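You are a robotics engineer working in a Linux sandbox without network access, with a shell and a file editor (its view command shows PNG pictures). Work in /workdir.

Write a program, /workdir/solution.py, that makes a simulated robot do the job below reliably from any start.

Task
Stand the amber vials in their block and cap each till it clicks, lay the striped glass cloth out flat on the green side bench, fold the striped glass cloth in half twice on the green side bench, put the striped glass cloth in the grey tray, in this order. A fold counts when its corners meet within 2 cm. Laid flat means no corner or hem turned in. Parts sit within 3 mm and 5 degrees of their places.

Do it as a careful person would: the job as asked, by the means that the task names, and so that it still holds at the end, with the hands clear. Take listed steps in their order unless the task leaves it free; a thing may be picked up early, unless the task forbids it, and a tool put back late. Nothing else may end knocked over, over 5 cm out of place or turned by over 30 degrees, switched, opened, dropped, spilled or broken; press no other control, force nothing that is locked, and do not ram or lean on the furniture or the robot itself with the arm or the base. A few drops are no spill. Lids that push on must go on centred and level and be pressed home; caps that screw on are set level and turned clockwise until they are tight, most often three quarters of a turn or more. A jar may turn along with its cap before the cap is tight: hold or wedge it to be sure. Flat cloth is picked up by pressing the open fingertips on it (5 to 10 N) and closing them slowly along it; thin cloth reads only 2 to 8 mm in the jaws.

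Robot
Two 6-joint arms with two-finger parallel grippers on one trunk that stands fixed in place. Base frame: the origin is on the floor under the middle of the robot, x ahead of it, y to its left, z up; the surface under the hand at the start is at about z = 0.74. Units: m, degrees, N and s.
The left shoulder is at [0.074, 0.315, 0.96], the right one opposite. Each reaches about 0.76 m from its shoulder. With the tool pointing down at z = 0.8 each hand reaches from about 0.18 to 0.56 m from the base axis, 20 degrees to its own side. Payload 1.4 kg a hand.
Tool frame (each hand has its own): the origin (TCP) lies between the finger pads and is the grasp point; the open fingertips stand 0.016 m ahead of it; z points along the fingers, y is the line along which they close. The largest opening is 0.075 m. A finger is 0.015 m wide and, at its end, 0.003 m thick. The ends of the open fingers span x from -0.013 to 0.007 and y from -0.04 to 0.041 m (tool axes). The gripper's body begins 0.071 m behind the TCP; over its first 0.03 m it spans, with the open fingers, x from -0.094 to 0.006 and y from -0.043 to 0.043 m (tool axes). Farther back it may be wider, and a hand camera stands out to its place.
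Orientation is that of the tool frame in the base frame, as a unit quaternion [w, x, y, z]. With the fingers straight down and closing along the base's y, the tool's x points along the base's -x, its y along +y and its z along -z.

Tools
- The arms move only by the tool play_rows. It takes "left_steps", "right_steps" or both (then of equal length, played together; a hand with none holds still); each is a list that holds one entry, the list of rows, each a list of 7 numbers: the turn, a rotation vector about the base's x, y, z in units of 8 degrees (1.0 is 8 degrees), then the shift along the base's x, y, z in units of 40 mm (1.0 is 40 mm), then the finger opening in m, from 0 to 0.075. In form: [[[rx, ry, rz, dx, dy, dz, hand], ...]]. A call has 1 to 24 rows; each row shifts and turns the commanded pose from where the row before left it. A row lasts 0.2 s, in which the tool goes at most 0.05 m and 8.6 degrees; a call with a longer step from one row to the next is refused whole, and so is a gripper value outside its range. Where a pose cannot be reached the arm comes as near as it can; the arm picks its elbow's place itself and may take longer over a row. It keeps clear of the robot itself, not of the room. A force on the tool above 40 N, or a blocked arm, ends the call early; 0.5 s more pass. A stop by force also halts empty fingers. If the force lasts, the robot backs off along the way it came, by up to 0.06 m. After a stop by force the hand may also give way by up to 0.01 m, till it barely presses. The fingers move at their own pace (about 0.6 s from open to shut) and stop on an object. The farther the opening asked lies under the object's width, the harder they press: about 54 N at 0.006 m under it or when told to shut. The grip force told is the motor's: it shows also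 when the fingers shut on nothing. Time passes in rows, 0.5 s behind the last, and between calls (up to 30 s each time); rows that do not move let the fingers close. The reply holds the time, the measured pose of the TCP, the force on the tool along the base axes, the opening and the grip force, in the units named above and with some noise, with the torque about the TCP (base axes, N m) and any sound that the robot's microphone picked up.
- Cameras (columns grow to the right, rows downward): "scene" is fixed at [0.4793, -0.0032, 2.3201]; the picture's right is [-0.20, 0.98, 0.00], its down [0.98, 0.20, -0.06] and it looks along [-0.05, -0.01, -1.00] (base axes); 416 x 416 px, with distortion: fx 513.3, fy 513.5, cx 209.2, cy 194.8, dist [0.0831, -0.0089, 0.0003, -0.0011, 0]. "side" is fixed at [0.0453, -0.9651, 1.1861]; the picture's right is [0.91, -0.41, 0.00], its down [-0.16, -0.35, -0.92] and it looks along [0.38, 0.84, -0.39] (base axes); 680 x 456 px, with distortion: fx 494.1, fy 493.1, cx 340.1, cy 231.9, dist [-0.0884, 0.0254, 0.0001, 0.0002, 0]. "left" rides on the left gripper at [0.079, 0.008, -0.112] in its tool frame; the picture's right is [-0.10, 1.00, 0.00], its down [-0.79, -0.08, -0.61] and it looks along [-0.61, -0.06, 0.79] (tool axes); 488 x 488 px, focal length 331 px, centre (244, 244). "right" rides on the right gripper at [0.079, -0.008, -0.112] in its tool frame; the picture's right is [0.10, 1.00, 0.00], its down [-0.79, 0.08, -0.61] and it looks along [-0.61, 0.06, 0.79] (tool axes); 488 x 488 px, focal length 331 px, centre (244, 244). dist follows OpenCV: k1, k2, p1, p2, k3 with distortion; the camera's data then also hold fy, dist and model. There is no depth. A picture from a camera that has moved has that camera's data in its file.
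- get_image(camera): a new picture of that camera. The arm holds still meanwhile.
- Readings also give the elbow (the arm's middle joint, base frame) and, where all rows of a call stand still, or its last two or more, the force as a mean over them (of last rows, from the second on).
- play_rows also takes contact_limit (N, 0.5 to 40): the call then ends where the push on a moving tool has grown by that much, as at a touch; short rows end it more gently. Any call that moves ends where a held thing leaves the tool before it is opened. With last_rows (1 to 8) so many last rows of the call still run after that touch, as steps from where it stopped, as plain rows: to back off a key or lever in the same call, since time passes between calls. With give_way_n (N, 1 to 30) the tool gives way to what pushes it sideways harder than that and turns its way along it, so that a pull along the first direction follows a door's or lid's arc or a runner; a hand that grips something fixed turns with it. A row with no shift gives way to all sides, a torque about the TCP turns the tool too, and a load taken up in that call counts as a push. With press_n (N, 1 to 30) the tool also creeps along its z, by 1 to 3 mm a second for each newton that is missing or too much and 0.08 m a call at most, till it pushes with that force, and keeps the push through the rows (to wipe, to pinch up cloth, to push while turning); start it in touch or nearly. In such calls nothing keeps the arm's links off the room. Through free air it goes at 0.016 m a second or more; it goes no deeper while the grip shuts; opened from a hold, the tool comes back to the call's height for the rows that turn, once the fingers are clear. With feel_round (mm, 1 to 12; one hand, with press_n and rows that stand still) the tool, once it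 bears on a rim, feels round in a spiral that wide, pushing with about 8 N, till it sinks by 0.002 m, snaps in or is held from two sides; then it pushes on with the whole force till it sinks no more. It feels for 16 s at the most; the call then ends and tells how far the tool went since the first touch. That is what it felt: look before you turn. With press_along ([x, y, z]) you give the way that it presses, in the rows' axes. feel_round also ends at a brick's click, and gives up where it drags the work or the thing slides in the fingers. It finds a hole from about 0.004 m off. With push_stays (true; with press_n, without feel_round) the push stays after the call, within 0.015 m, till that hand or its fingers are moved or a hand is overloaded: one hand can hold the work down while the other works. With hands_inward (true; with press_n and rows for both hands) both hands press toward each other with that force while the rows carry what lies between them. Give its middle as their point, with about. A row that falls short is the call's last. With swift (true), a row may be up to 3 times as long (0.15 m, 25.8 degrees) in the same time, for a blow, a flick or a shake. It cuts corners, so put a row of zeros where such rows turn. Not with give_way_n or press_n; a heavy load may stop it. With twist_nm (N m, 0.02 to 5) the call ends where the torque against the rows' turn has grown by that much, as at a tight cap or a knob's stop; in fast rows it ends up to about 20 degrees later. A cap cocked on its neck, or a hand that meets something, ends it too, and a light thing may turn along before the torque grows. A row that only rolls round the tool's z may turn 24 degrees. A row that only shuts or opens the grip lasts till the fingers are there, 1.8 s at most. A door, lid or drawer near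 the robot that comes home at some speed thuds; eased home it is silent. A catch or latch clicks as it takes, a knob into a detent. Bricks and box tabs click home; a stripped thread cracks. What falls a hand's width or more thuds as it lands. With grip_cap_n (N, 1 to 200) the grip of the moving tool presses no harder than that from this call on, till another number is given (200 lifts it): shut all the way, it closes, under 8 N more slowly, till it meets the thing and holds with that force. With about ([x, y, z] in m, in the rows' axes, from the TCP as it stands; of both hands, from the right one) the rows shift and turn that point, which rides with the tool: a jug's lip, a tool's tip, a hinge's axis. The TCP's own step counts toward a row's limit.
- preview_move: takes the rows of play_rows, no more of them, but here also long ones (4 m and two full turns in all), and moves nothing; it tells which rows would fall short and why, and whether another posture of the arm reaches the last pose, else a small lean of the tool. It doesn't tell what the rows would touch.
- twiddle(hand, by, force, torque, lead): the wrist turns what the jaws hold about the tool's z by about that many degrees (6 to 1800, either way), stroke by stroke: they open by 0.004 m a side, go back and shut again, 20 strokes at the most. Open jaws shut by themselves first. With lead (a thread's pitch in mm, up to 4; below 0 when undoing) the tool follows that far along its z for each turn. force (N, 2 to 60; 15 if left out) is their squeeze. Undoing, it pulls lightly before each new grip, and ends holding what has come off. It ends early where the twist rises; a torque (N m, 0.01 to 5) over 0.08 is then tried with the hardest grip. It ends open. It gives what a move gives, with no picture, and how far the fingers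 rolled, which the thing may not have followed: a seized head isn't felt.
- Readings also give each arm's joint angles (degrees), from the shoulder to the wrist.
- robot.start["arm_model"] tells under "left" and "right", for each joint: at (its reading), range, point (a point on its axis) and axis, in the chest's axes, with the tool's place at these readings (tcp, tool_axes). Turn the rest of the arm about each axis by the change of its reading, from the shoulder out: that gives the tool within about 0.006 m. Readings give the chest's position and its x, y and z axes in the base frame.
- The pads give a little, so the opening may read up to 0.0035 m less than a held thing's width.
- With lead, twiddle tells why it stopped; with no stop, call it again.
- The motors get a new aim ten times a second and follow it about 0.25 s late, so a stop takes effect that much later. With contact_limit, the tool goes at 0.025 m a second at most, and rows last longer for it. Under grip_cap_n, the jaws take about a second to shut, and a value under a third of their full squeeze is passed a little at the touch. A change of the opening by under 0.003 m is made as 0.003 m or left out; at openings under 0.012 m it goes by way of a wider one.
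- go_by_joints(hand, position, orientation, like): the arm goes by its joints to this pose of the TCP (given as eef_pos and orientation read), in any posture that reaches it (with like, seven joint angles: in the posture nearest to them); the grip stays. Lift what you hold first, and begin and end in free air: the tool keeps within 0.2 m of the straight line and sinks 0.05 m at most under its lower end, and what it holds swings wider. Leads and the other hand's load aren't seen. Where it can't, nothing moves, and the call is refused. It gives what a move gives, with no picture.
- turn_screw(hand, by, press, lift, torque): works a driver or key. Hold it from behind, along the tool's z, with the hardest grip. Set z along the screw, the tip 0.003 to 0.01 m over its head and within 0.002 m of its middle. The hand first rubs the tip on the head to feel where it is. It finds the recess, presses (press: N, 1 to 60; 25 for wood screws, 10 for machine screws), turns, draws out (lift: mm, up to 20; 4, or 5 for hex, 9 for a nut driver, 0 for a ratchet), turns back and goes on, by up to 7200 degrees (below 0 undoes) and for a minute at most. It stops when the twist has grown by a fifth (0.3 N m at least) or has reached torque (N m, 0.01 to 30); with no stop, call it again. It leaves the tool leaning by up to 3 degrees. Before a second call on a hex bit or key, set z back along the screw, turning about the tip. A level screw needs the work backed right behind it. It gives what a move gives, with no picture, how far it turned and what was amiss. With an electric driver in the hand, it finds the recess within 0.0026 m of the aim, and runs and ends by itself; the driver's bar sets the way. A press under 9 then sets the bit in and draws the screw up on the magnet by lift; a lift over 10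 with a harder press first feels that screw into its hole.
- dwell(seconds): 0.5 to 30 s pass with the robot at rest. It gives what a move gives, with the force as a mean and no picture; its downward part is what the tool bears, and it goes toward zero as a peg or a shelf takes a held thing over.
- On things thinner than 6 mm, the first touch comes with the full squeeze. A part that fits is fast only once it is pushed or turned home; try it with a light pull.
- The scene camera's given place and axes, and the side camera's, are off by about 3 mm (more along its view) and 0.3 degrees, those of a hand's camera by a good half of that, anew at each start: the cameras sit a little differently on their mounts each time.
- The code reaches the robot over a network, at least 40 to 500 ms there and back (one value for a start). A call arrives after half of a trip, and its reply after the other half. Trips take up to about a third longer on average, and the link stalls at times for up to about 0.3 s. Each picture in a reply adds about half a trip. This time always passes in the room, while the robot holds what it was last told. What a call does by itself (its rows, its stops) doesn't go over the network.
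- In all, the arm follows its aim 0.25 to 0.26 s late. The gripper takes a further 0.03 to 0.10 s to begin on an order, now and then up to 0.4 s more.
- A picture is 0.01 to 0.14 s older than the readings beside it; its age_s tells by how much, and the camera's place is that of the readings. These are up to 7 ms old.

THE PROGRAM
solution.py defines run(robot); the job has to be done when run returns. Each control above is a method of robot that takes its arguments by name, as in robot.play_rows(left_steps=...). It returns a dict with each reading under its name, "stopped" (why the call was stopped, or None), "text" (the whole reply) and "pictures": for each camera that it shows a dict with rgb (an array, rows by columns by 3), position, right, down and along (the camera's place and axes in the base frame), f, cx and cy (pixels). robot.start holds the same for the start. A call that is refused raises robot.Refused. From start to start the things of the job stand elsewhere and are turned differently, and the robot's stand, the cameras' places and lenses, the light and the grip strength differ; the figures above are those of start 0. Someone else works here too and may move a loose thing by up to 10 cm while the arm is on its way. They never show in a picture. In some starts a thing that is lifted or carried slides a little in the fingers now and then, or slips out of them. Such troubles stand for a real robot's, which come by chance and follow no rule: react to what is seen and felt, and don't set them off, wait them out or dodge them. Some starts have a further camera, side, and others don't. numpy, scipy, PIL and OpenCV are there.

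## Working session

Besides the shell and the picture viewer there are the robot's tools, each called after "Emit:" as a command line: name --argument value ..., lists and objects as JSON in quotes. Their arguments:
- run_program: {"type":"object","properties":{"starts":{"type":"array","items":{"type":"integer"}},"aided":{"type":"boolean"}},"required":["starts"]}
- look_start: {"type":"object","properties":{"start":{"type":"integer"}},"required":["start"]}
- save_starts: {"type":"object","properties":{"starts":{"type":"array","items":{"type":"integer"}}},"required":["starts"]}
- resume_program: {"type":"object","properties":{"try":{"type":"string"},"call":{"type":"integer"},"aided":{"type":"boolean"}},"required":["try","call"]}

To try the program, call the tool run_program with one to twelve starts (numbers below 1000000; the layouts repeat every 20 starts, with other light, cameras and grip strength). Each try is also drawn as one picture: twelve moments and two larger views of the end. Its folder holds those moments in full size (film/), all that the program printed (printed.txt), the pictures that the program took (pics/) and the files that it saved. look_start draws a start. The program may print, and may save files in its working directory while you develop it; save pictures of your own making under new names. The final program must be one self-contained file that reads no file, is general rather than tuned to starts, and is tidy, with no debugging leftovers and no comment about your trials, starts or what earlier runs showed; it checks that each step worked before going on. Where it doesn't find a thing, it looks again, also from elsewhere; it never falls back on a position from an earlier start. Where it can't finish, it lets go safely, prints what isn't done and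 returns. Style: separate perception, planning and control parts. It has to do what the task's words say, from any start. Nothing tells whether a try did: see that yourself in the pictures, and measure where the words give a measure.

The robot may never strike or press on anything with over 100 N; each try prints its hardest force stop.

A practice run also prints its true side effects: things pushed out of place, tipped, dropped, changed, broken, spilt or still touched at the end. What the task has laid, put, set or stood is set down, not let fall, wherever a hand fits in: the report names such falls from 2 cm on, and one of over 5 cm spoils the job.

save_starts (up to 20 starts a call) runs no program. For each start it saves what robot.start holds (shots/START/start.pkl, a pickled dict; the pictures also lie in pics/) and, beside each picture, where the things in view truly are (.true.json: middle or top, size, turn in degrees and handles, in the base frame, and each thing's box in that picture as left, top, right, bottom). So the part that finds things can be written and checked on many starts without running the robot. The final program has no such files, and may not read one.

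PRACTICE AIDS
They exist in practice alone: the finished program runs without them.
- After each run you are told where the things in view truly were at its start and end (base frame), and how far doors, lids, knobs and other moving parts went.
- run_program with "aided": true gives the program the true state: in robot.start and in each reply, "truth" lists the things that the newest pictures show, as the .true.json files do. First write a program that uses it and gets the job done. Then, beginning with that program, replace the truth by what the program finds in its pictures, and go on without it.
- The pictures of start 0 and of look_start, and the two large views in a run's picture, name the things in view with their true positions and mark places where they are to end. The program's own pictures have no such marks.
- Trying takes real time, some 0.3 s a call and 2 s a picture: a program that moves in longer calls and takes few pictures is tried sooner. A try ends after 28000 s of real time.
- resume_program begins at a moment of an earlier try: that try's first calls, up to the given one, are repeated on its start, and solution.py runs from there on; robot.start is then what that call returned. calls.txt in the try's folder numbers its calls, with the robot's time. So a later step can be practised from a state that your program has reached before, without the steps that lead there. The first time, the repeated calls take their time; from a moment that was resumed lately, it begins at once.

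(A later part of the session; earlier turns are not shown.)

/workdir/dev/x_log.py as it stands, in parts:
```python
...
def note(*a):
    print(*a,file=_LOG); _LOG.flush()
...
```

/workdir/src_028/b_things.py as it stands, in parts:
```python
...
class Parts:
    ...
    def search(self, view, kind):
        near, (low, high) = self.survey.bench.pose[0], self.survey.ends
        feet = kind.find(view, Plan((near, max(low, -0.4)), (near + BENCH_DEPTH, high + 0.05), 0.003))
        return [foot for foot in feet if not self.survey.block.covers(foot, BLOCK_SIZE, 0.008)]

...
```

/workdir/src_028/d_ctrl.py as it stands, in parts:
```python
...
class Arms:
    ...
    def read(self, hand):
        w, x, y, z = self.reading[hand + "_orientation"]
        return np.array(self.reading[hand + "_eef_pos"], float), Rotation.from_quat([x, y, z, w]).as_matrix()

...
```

View /workdir/dev/m0.png

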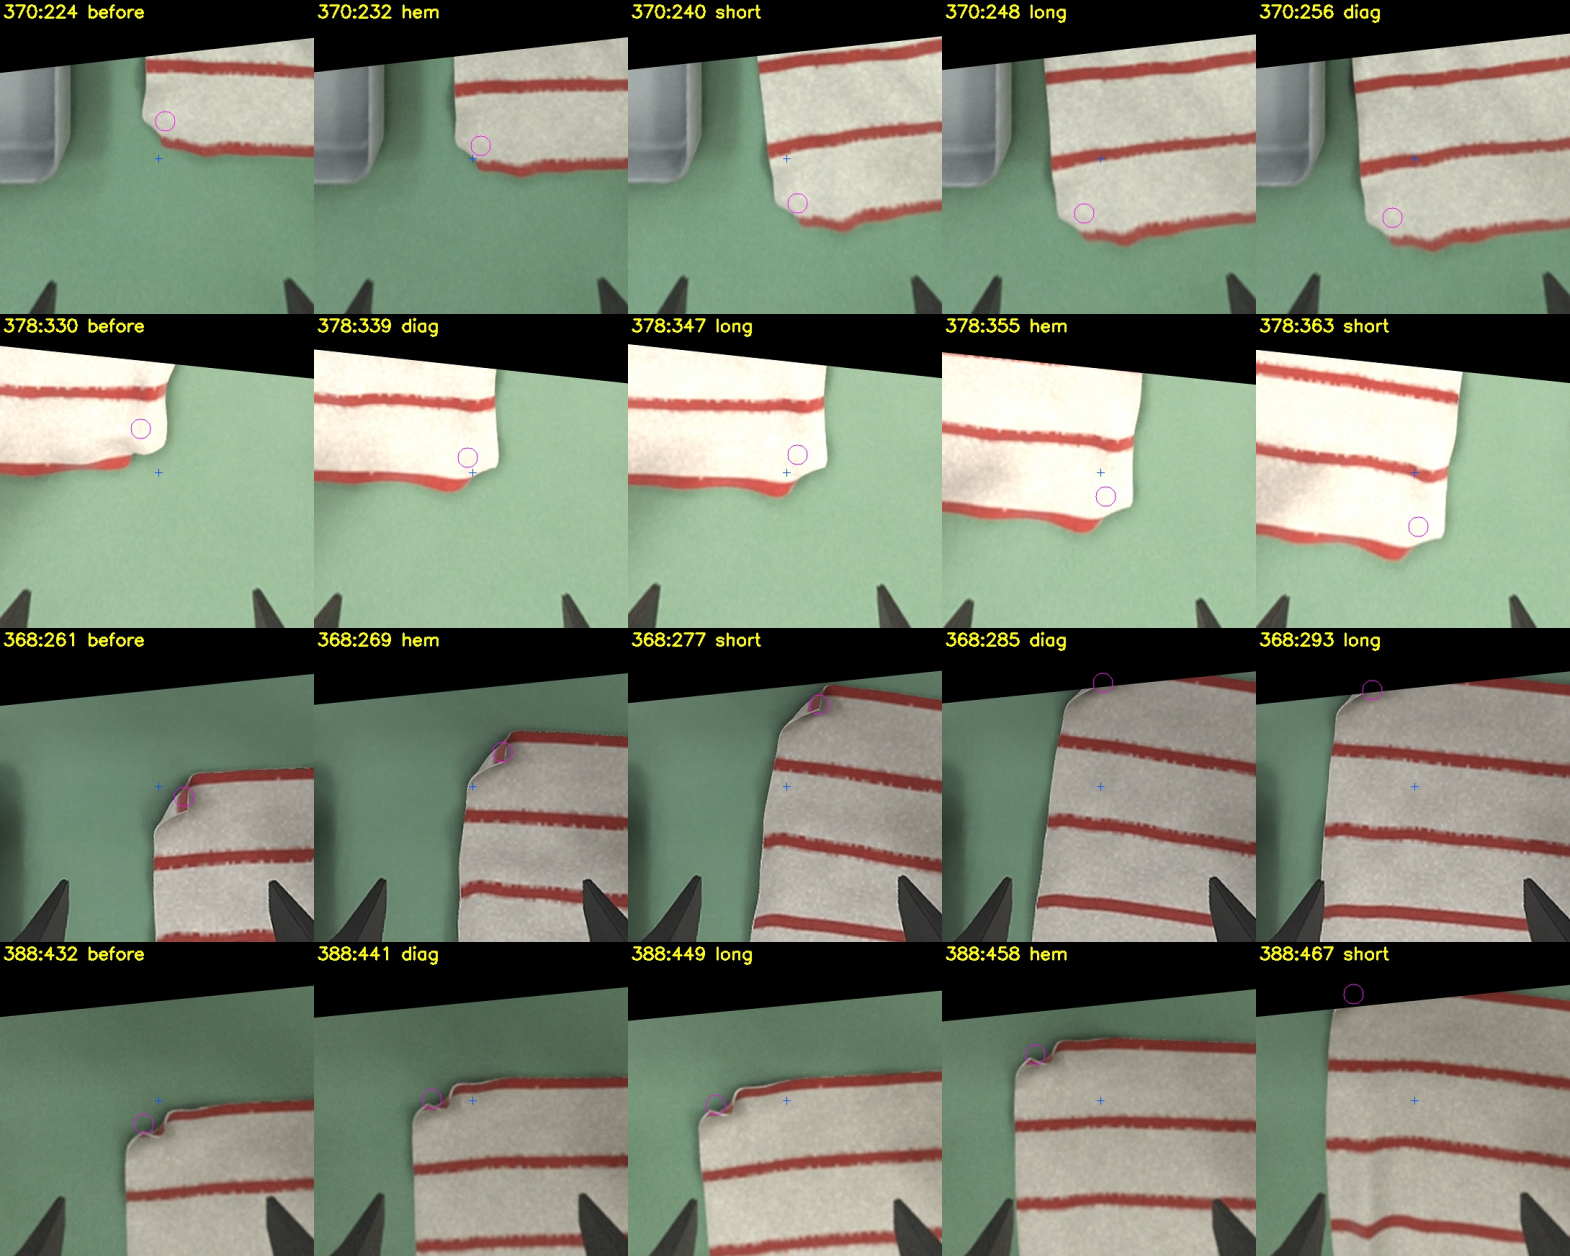

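```bash
cd /workdir && cat > dev/t_set.py <<'E'
import re,sys,glob,numpy as np
def C(l): return np.array(eval(re.search(r'\[\[.*\]\]',l).group(0)),float)
for run in sys.argv[1:]:
  for d in sorted(glob.glob('/workdir/runs/%s_start*'%run)):
    L=open(d+'/note.txt',errors='ignore').read().split('\n'); out=[]; c=None
    for l in L:
        if l.startswith('FOLD 1'): break
        if l.startswith('T look') and '[[' in l: c=C(l)
        elif l.startswith('Q ') and c is not None:
            if float(l.split()[1])>.85:
                nz=np.cross(c[3]-c[0],c[1]-c[0])[2]
                out.append(('+' if nz>0 else '-')+','.join(str(int(z-741)) for z in c[:,2]))
        elif l.startswith('V ') and out: out.append(l.split()[1][0]+{1:'<',-1:'>',0:''}[eval(l.split(' ',2)[2])['side']]+(''.join(str(k) for k in np.argsort(c[:,0]*eval(l.split(' ',2)[2])['side'])[:2]) if l.split()[1][0]=='e' else ''))
        elif l.startswith('TWEAK'): out.append('TW')
    print(d[-3:],' '.join(out)[:260])
E
python3 dev/t_set.py 026 028
```

```text
208 +0,0,6,3 e<30 +5,0,4,2
216 +2,4,0,10 e<12 +0,3,6,6
218 +0,0,0,3 e<12 p p h p p h p p h p e>13 +0,6,6,13 e<21 +0,2,6,13
230 +3,1,6,1
238 +1,0,0,5 e<12 +2,0,14,10 e<12 +2,0,11,20 e<21 +1,0,20,21
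248 +0,1,5,0 e>12 +0,1,4,20 e>12 +0,0,16,19
250 +0,0,0,0 e<21 +2,0,7,0
258 +1,0,0,9
268 +5,0,0,0 e>12 +5,0,1,2 e>12 +5,4,5,2
270 +2,0,0,0 e<12 +1,1,7,9
276 +11,10,0,3 e<12 +3,12,12,2 e>30 +6,9,4,15 e<21 +4,19,8,13
278 +0,0,0,0 e<12 +0,1,0,0
320 +0,0,0,0 e<12 +0,0,7,2 e>30 +1,0,5,0 e<12 +0,1,9,0 e<12 +1,0,5,0 e<12 +1,3,9,0 TW +1,3,6,2 e<12 +1,0,11,1 e>03 +0,0,7,8 e<12 +0,0,8,0
321 +3,0,6,3 e<12 +3,0,7,2 e>03 +4,0,5,2 e>03 +6,0,5,1 TW +5,0,10,1 e>03 +5,0,4,1 TW +5,0,9,1 e>03 +3,0,2,6 e<12 +3,0,2,4 e>03 +4,0,2,9
322 +1,0,5,11 e<12 +1,0,7,12 TW +1,0,6,13 e<12 +1,0,8,13 TW +1,0,8,10 e<12 +1,0,9,14 TW +0,0,9,7 e<12 +1,0,8,0 TW +1,0,8,0 e<12 +0,0,7,0
324 +6,0,0,0 e<12 +4,5,5,2 e<12 +4,1,9,1 TW +4,1,9,0 e<12 +3,0,5,0 TW +3,0,5,0 e<12 +4,2,6,0 TW +4,2,7,0 e<12 +3,4,20,0 e>03 +7,1,5,0 e<12 +4,1,0,0 p p h p p h h p e>13 e>13 -0,4,5,21
326 +5,6,6,2 e<30 +7,6,5,0 TW +7,7,4,0 e<30 +8,8,4,0 TW +8,0,4,0 e<30 +7,0,5,1 e<03 +6,1,5,0 TW +6,1,5,0 e<30 +9,1,5,10 e>21 +5,5,4,0
328 +0,12,0,13 e<12 +0,0,10,12 e<12 +0,2,6,12 TW +0,2,5,21 e<12 +0,0,7,15 TW +0,0,7,8 e<21 +0,0,7,10 TW +0,0,6,14
329 +0,1,3,14 e>12 +0,6,5,14
330 +0,1,0,0 e<12 +0,0,7,12
333 -23,11,8,0 e<12 -13,11,18,0 e<12 -15,11,17,0 e<21 -15,11,16,0 e<12 -16,10,15,0 e>30 -15,10,19,0 e>03 -11,10,16,0 TW -9,10,17,0 e<12 -15,11,18,21 e>03 -14,10,15,17
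334 +3,3,0,8 e<12 +5,13,6,21 e>03 +4,14,7,0 TW +4,10,6,0 e>30 +6,13,7,2 TW +5,11,7,2 e>30 +5,14,8,0 TW +5,5,8,0 e>30 +7,4,7,1 TW +6,4,7,2
336 +5,0,7,0 e<12 +5,1,11,0 TW +5,1,9,0 e<12 +5,0,12,0 TW +4,0,10,0 e<12 +4,0,11,0 TW +4,0,10,0 e<12 +4,0,6,0 TW +4,0,6,0 e<12 +4,0,11,0
338 +5,0,0,7 e<12 +4,4,-5,19 e>03 +0,1,0,18 e<21 +4,4,7,17 TW +4,4,6,19 e<12 +3,3,10,24 TW +3,3,9,22 e<12 +0,0,14,23 TW +0,0,13,18 e<12 +0,2,13,21 TW +0,2,12,19
```

```bash
cd /workdir; ls; wc -l src/*; cat dev/mk.sh
```

```text
__pycache__
dev
pics
runs
shots
solution.py
src
src_018
src_020
src_022
src_023
src_026
src_028
start0
   214 src/a_geom.py
   165 src/b_cam.py
   220 src/b_survey.py
   146 src/b_things.py
   225 src/b_ucloth.py
   152 src/c_plan.py
   312 src/c_uplan.py
   169 src/d_ctrl.py
   154 src/d_ucloth.py
   373 src/e_job.py
   415 src/e_ucloth.py
  2545 total
#!/bin/bash
# mk.sh exp [rundir]: builds solution.py for an experiment
cd /workdir
cat src/a_geom.py src/b_cam.py src/b_survey.py src/b_things.py $(ls src/b_u*.py src/[c-e]_*.py 2>/dev/null) dev/x_log.py > solution.py
if [ -n "$2" ]; then python3 - "$2" >> solution.py <<'PY'
import pickle,sys
s=pickle.load(open(sys.argv[1]+'/log.pkl','rb'))[0][2]
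print('START0=',repr(pickle.dumps(s)))
PY
fi
cat dev/$1.py >> solution.py
python3 -m py_compile solution.py
```

```bash
cd /workdir; cat src/e_ucloth.py
```

```text
# =====================================================================================================
# The job: making room for the cloth
# =====================================================================================================

OPT = dict(nip=0.048, margin=0.01, press=13.0, apex=0.12, lean=55, bias=0.012, over=0.08, top=0.036, iron=10.0, inside=0.015, slant=0.0, order=(), lean1=22, wide1=0.05, slack=1.0)


class Mover:
    """Slides the tray or the block along the bench, and back again."""

    def __init__(self, tips, mark, hand):
        self.tips, self.arms, self.model, self.hand = tips, tips.arms, tips.arms.model[hand], hand
        self.mark, self.home = mark, None
        if hand == "right":
            self.name, self.size, self.top = "tray", TRAY_SIZE, TRAY_TOP - 0.01
            self.handle, self.heading, self.width = vec(0, TRAY_SIZE[1] / 2 - 0.003, BENCH_Z + 0.012), 0.0, 0.003
        else:
            self.name, self.size, self.top = "block", BLOCK_SIZE, BLOCK_TOP
            self.handle, self.heading, self.width = vec(0, 0, BENCH_Z + 0.007), -90.0, BLOCK_SIZE[0]

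    def rim(self):
        return self.mark.placed(rectangle(self.size, self.top, 0.01, 0.0)[0])

    def fits(self, view):
        view = copy.copy(view)
        view.clear = view.clear.copy()
        if self.name == "block":
            hide_vials(view, self.mark)
        return self.mark.follow(view, (14, 8, 4, 2)) > 0.5

    def find(self):
        """Looks where it stands now."""
        mark, before = self.mark, self.mark.pose
        for turn in (0, 30, -30):
            pose = gaze(self.model, at_height(before, self.top), 0.2 + 0.8 * max(self.size), turn, 0, 130)
            if pose is None:
                continue
            self.tips.go({self.hand: pose})
            view = self.arms.picture(self.hand)
            for start in (before, None):
                mark.pose = find_box(view, self.size, self.top, np.degrees(before[2]) + np.arange(-90, 90, 5))[1] if start is None else start
                if mark.pose is not None and self.fits(view):
                    note(self.name, mark.pose, turn, start is None)
                    return
        mark.pose = before
        raise Trouble("the %s was not found" % self.name)

    def slide(self, goal):
        arms, hand, wide = self.arms, self.hand, min(self.width + 0.027, OPEN)
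        share, poses = plan_slide(self.model, self.mark, self.handle, self.heading, goal)
        if poses is None:
            raise Trouble("the %s is out of reach" % self.name)
        self.tips.go({hand: (poses[0][0] + 0.035 * UP, poses[0][1])}, wide)
        arms.settle(hand, within=0.002)
        stopped = arms.move(hand, *poses[0], speed=0.04)
        if not stopped and arms.pose(hand)[0][2] < poses[0][0][2] + 0.008:
            arms.send({hand: [(*arms.told[hand], opening) for opening in (*np.linspace(wide, self.width, 4), 0, 0)]})
            note("  rim", arms.opening(hand))
            if arms.opening(hand) > max(self.width - 0.005, 0.0005):
                arms.through([{hand: pose} for pose in poses[1:]], speed=0.06)
            arms.relax(hand)
            arms.hold({hand: wide}, rows=2)
        arms.move(hand, *moved(self.model, arms.goal[hand], 0.07 * UP), speed=0.08)
        self.mark.pose = self.mark.pose + share * (goal - self.mark.pose)

    def bring(self, goal):
        self.home = self.mark.pose if self.home is None else self.home
        for slack in (1.0, 1.0, 1.0, 1.3, 1.6, 2.0):
            if norm((self.mark.pose - goal) / (0.015, 0.012, 0.08)) < slack:
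                return
            if slack < 2:
                self.slide(goal)
                self.find()
        raise Trouble("the %s could not be moved" % self.name)

    def put_back(self):
        if self.home is not None:
            self.find()
            self.bring(self.home)


# =====================================================================================================
# The job: the cloth
# =====================================================================================================

class ClothWork:
    """Spreads the cloth, folds it twice and puts it in the tray."""

    STEPS = ("lay the cloth flat", "fold the cloth once", "fold the cloth twice", "put the cloth in the tray")
    TIME_ALLOWED = 1800.0

    def __init__(self, place):
        self.arms, self.survey, self.models = place.arms, place.survey, place.models
        self.tips = Fingertips(self.arms)
        self.tray, self.block = Mover(self.tips, self.survey.tray, "right"), Mover(self.tips, self.survey.block, "left")
        self.edge = self.survey.bench.pose[0]
        self.centre = vec(max(self.edge + 0.025, 0.28) + CLOTH_WIDTH / 2, max(self.survey.ends[0] + 0.51, 0.02), BENCH_Z)
        self.crease = vec(max(self.edge + 0.03, 0.3), 0.1, BENCH_Z)
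        self.began, self.done = self.arms.reading["t"], dict.fromkeys(self.STEPS, False)

    def spot(self, ahead=0.0, left=0.0, height=0.0):
        """A point measured from the middle of the cloth's place."""
        return self.centre + (ahead, left, height)

    def make_room(self):
        """Slides the block and the tray out of the cloth's place."""
        tray, block, ends = self.survey.tray, self.survey.block, self.survey.ends
        self.tips.park(*HANDS)
        if self.block.home is None and self.block.rim()[:, 1].min() < 0.44:
            self.block.find()
            yaw = -np.radians(nearest_heading(self.models["left"], block.pose, -90))
            self.block.bring(vec(0.59, min(ends[1] - 0.07, 0.43), yaw))
            self.tips.park("left")
        self.tray.find()
        goal = vec(max(self.edge + 0.18, 0.44), max(self.centre[1] - 0.47, ends[0] + 0.105), 0)
        if self.tray.rim()[:, 1].max() > goal[1] + TRAY_SIZE[1] / 2 + 0.01 or norm((tray.pose - goal) / (0.05, 0.1, 0.3)) > 1:
            self.tray.bring(goal)

    def room(self):
        posts = [(x, y, 0.026, VIAL_TOP) for x, y, _ in self.survey.block.placed(hole_centres())]
        return Room(posts + [(x, y, 0.004, TRAY_TOP) for x, y, _ in self.tray.rim()], self.survey)

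    def nearer_hand(self, point):
        return min(HANDS, key=lambda hand: self.models[hand].distance(point))

    def views(self, targets, rest=1):
        """Pictures from above of {hand: point}."""
        poses = {h: gaze(self.models[h], p, 0.42, -self.models[h].radial(p), 0, 110) for h, p in targets.items()}
        poses = {hand: pose for hand, pose in poses.items() if pose is not None}
        if poses:
            self.tips.go(poses)
            self.arms.hold(dict.fromkeys(poses, OPEN), rows=rest)
        return [self.arms.picture(hand) for hand in poses]

    def look(self, hand=None):
        """Maps the cloth, looking on where its outline runs out of sight or where it is not found.

        Both hands look over the cloth's place; the left one alone over the folded cloth, the right one alone into the tray."""
        if hand is None:
            stations = [{h: self.spot(ahead, 0.17 * SIDE[h]) for h in HANDS} for ahead in (-0.11, 0.09)]
        else:
            self.tips.park(other(hand))
            middle = self.crease + 0.075 * AHEAD if hand == "left" else at_height(self.survey.tray.pose, BENCH_Z)
            stations = [{hand: middle + way * (0.14 if hand == "left" else 0.06) * LEFT} for way in (1, -1)]
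        views = self.views(stations[0], 7) + self.views(stations[1], 1 if hand is None else 3)
        elsewhere = [at_height(self.survey.tray.pose, BENCH_Z), self.spot(0, 0.45), self.spot(-0.22), self.spot(0.25)]
        for _ in range(6):
            seen = ClothMap(views, self.survey)
            if not seen.found() or self.survey.tray.covers(seen.outline, TRAY_SIZE, 0.015).sum() > 25:
                seen = ClothMap(views, self.survey, in_tray=True)
            unseen = seen.unseen_rim() if seen.found() else []
            if seen.found() and len(unseen) < 8 or not seen.found() and not elsewhere:
                break
            target = unseen[len(unseen) // 2] if seen.found() else elsewhere.pop(0)
            hand = self.nearer_hand(target)
            self.tips.park(other(hand))
            views += self.views({hand: target}, 4)
        show(seen, "look", views)
        if not seen.found():
            raise Trouble("the cloth was not found")
        quad = Quad(seen); tell_quad(quad)
        return quad

    # ----- spreading -----

    def lay(self, paths, speed=0.2):
        """Takes the hanging cloth to the start of the paths, lets it come to rest and lays it."""
        self.tips.carry({h: shifted(path[0], 0.01 * UP) for h, path in paths.items()}, speed=0.12)
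        self.arms.hold(dict.fromkeys(paths, 0.0), rows=4)
        self.tips.carry(*[dict(zip(paths, places)) for places in zip(*paths.values())][1:], speed=speed)

    def trail(self, hand):
        """Lets the cloth hang from one hand and lays it out in a line, so that its lowest corner shows."""
        tips, side, model = self.tips, SIDE[hand], self.models[hand]
        end = turned(model, self.centre + (0.11, 0.24 * side, 0), 0.0)
        for back in np.arange(0.2, -0.1, -0.02):
            way = end[:3] - vec(max(self.edge + 0.08, 0.3), self.centre[1] - back * side, BENCH_Z)
            path = plan_lay(end, unit(way), 0.55, norm(way))
            if reachable(model, path):
                break
        tips.park(other(hand))
        tips.carry({hand: shifted(end, (0.4 - end[0], 0.1 * side - end[1], 0.4)) if tips.tip(hand)[2] > BENCH_Z + 0.2
                    else np.r_[at_height(tips.tip(hand), BENCH_Z + 0.3), tips.angles[hand][0], 0, 0]},
                   {hand: shifted(path[0], 0.11 * unit(way) + 0.02 * UP)})
        self.lay({hand: path})
        tips.release(hand)

    def hang(self, places, wide):
        """Pinches the cloth with one hand and trails it."""
        (hand,) = places
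        self.tips.park(other(hand))
        self.tips.pinch(places, wide + 0.005)
        self.trail(hand)

    def pair(self, centre, apart, headings, tilt=0.0):
        return {h: turned(self.models[h], centre + SIDE[h] * apart / 2 * LEFT, headings[h], tilt) for h in HANDS}

    def stretch(self, height, headings):
        """Lifts the cloth with both hands and parts them until it is taut. Tells how far apart they then are."""
        tips, centre, apart = self.tips, self.spot(-0.03, 0, height), max(self.tips.apart() - 0.025, 0.23)
        between = (tips.tip("left") + tips.tip("right") + centre) / 3
        tips.carry({h: shifted(tips.place(h), 0.06 * UP + 0.008 * unit(between - tips.tip(h))) for h in HANDS},
                   self.pair(centre, apart, headings))
        while tips.apart() > apart - 0.014 and apart < 0.6:
            apart += 0.025
            tips.carry(self.pair(centre, apart, headings))
        note("  taut %.3f %.3f" % (apart, tips.apart()))
        return tips.apart()

    def lay_down(self, ends, way, top, speed=0.2, lean=0.0):
        """Lays what hangs from the hands, with as long a run as the arms and the bench allow."""
        farthest = min(0.76, self.edge + BENCH_DEPTH - 0.05)
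        for run in np.arange(top + 0.17, 0.1, -0.015):
            paths = {h: plan_lay(end, way, top, run, lean) for h, end in ends.items()}
            if all(0.21 < path[0][0] < farthest and reachable(self.models[h], [shifted(path[0], 0.01 * UP)] + path)
                   for h, path in paths.items()):
                break
        note("  lay", way[0], "top %.3f run %.3f" % (top, run))
        self.lay(paths, speed)

    def spread_by(self, grasp, places, wide):
        """Takes the cloth by two tips, stretches it and lays it so that it trails."""
        tips = self.tips
        tips.pinch(places, wide)
        headings = {h: places[h][3] + grasp.turn(h) for h in HANDS}
        apart = self.stretch(0.36 if grasp.side else 0.42, headings)
        way = 1 if grasp.side < 0 else -1
        end = self.spot(way * (CLOTH_WIDTH / 2 - 0.02), 0.0 if grasp.side else -0.02)
        ends = self.pair(end, apart + 0.012 * abs(grasp.side), headings)
        self.lay_down(ends, way * AHEAD, 0.31 if grasp.side or apart < 0.5 else 0.26)
        if grasp.side:
            tips.smooth_out(HANDS, wide)
        else:
            tips.release(*HANDS)

    def iron(self, hand, end, ways):
        """Strokes the cloth toward this end, along the first of the ways that the hand can take."""
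        for stroke in (Stroke(self.models[hand], self.room(), end, unit(way)) for way in ways):
            if stroke.place is not None:
                note("  stroke", np.round(stroke.place[3:5]), round(bearing(stroke.sweep)))
                return self.tips.iron(hand, stroke, OPT["iron"])

    def iron_corner(self, corner, long, short):
        """Strokes a corner outward, along both hems and between them."""
        hand = self.nearer_hand(corner)
        self.tips.park(other(hand))
        strokes = dict(hem=(corner - 0.04 * short - 0.004 * long, short, long), short=(corner - 0.004 * long, short, long),
                       diag=(corner + 0.002 * (long + short), long + short, long), long=(corner - 0.004 * short, long, short))
        closeup(self, hand, corner, "before")
        for name in OPT["order"]:
            end, way, aside = strokes[name]
            self.iron(hand, end, [way + slant * aside for slant in (0.15, 0.35, 0.55, 0.75)])
            closeup(self, hand, corner, name)

    def spread(self):
        """Works on the cloth until it lies flat, or until time is up and it at least lies open."""
        plan = SpreadPlan(self.models)
        while True:
            quad = self.look()
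            if plan.is_done(quad) or self.lateness() > 1 and quad.is_open():
                return quad
            corner = plan.stuck_corner(quad)
            if corner is not None:
                vary("iron", corner)
                self.attempt(self.iron_corner, *quad.true_corner(corner))
                continue
            choice = plan.choose(quad, self.room())
            if choice is None or self.lateness() > 1.3:
                raise Trouble("the cloth could not be laid flat")
            grasp, places = choice
            vary("edge" if grasp.side else "pair" if len(places) > 1 else "hang", grasp)
            if len(places) > 1 and self.attempt(self.spread_by, grasp, places, plan.wide):
                plan.worked(grasp, None)
            elif len(places) == 1 and self.attempt(self.hang, places, plan.wide):
                plan.worked(grasp, at_height(self.tips.tip(*places), BENCH_Z))
            else:
                plan.failed(grasp)

    # ----- folding and putting away -----

    def fold_lengthwise(self, quad):
        """Lifts the cloth by the middles of its short hems and lays it down doubled, the crease toward the robot."""
        tips, wide, middles = self.tips, OPT["wide1"], {h: quad.hem_middle(SIDE[h]) for h in HANDS}
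        places = {h: bench_place(self.models[h], point + 0.02 * inward, bearing(inward)) for h, (point, inward) in middles.items()}
        note("  midline", [np.round(middles[h][0][:2] * 1e3).tolist() for h in HANDS])
        tips.pinch(places, wide)
        hang, apart = (CLOTH_WIDTH - wide) / 2, norm((places["left"] - places["right"])[:3]) + 0.004
        ends = self.pair(self.crease, apart, {h: -90 * SIDE[h] for h in HANDS}, PINCH_TILT)
        tips.carry({h: shifted(tips.place(h), (hang + 0.02) * UP) for h in HANDS}, speed=0.1)
        truth("turned", None)
        self.lay_down(ends, -AHEAD, hang + 0.008, 0.12, OPT["lean1"])
        tips.release(*HANDS)

    def fold_across(self, quad):
        """Nips the right end of the doubled cloth and lays it on the left end."""
        tips, hand, (edge, inward), (hem, back) = self.tips, "left", quad.end(-1), quad.end(1)
        nip = Nip(self.models[hand], edge, inward)
        tips.pinch({hand: nip.place}, nip.wide, OPT["press"], nip.sweep)
        start = shifted(nip.place, nip.sweep)
        end = vec(*(hem + (nip.depth - OPT["bias"]) * back), bearing(-back) - 90, start[4], 0)
        note("  nip", np.round(edge * 1e3), np.round(hem * 1e3), np.round(start, 3), np.round(end, 3)); mark_places({0: end})
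        path = [{hand: place} for place in plan_turnover(start, end, OPT["apex"], OPT["lean"])]
        tips.carry(*path[:2], speed=0.12)
        truth("turned", "right")
        tips.carry(*path[2:], speed=0.1)
        self.arms.settle(hand, within=0.002)
        truth("laid", hand); note("  at", np.round((tips.tip(hand) - end[:3]) * 1e3))
        tips.release(hand)
        self.laid = hem, back, quad.corners[3]

    def iron_fold(self, quad):
        hem, back, corner = self.laid
        along = unit(corner - hem)
        self.iron("left", corner + OPT["inside"] * back - 0.002 * along, [along - OPT["slant"] * back])

    def stow(self, quad):
        """Brings the tray beside the folded cloth, takes the cloth by its last crease and draws it into the tray."""
        tips, hand, (edge, inward) = self.tips, "right", quad.end(-1)
        tips.park(other(hand))
        self.tray.find()
        self.tray.bring(vec(quad.centre[0], edge[1] - 0.1 - TRAY_SIZE[0] / 2, np.pi / 2))
        tips.scoop(hand, Scoop(self.models[hand], edge, inward))
        path = [{hand: place} for place in plan_stow(self.survey.tray)]
        tips.carry(*path[:2], speed=0.08)
        truth("carried", hand)
        tips.carry(*path[2:], speed=0.08)
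        truth("laid", hand)
        tips.release(hand)

    def is_stowed(self, quad):
        return self.survey.tray.covers(quad.seen.outline, TRAY_SIZE, 0.0).all()

    # ----- the whole -----

    def lateness(self):
        """How much of the time allowed for the cloth has passed."""
        return (self.arms.reading["t"] - self.began) / self.TIME_ALLOWED

    def attempt(self, step, *arguments):
        """Does a step, and lets go safely if it does not work. Tells whether it did."""
        try:
            step(*arguments)
        except Trouble as trouble:
            note("TROUBLE", trouble)
            self.let_go()
            return False
        return True

    def repeat(self, step, quad, as_before):
        """Does a step and looks at the result, again as long as the cloth lies as before."""
        for _ in range(3):
            vary(step.__name__, None)
            self.attempt(step, quad)
            quad = self.look("right" if step == self.stow else "left")
            if not as_before(quad):
                break
        return quad

    def is_good(self, quad, times):
        """Whether a fold is good enough to go on with; once time is up, any is."""
        note("  mismatch %.2f" % quad.mismatch(times))
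        return quad.is_folded(times) and (quad.mismatch(times) < OPT["slack"] or self.lateness() > 1)

    def work_through(self):
        """One go at all the steps. It ends at the first that did not come out well."""
        done = self.done = dict.fromkeys(self.STEPS, False)
        self.make_room()
        quad = self.spread()
        done[self.STEPS[0]] = quad.is_flat(0.55)
        quad = self.repeat(self.fold_lengthwise, quad, lambda quad: quad.is_flat(0.55))
        if not self.is_good(quad, 1):
            return
        done[self.STEPS[1]] = quad.mismatch(1) < 1.5
        quad = self.repeat(self.fold_across, quad, lambda quad: quad.is_folded(1) and quad.mismatch(1) < 1.5)
        if not self.is_good(quad, 2):
            return
        quad = self.repeat(self.iron_fold, quad, lambda quad: False)
        quad = self.repeat(self.stow, quad, lambda quad: quad.is_folded(2) and not self.is_stowed(quad))
        done[self.STEPS[2]] = quad.mismatch(2) < 1.5
        done[self.STEPS[3]] = self.is_stowed(quad) and self.is_good(quad, 2)

    def run(self):
        for _ in range(12):
            self.attempt(self.work_through)
            if self.done[self.STEPS[3]] or self.lateness() > 1.15:
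                break
        for mover in (self.tray, self.block):
            self.done["put the %s back" % mover.name] = any(self.attempt(self.put_back, mover) for _ in range(2))

    def put_back(self, mover):
        self.tips.park(*HANDS)
        mover.put_back()

    def let_go(self):
        """After a step that did not work: lays down what is held, and frees the hands."""
        arms, tips = self.arms, self.tips
        holders, shut = [hand for hand in HANDS if tips.holds(hand)], [hand for hand in HANDS if arms.jaws[hand] == 0]
        if tips.apart() < 0.26:
            tips.part()
        try:
            if holders and max(tips.tip(hand)[2] for hand in holders) < BENCH_Z + 0.05:
                tips.smooth_out(shut, 0.05)
            elif len(holders) == 1:
                self.trail(holders[0])
            elif holders:
                pairs = [self.pair(self.spot(ahead, 0, height), max(tips.apart() - 0.02, 0.24), dict.fromkeys(HANDS, 0.0))
                         for ahead, height in ((-0.07, 0.35), (0.1, 0.015))]
                tips.carry(*pairs)
        except Trouble as trouble:
            note("TROUBLE in let_go", trouble)
        low = [hand for hand in HANDS if arms.jaws[hand] == 0]
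        if low:
            tips.release(*low)
```

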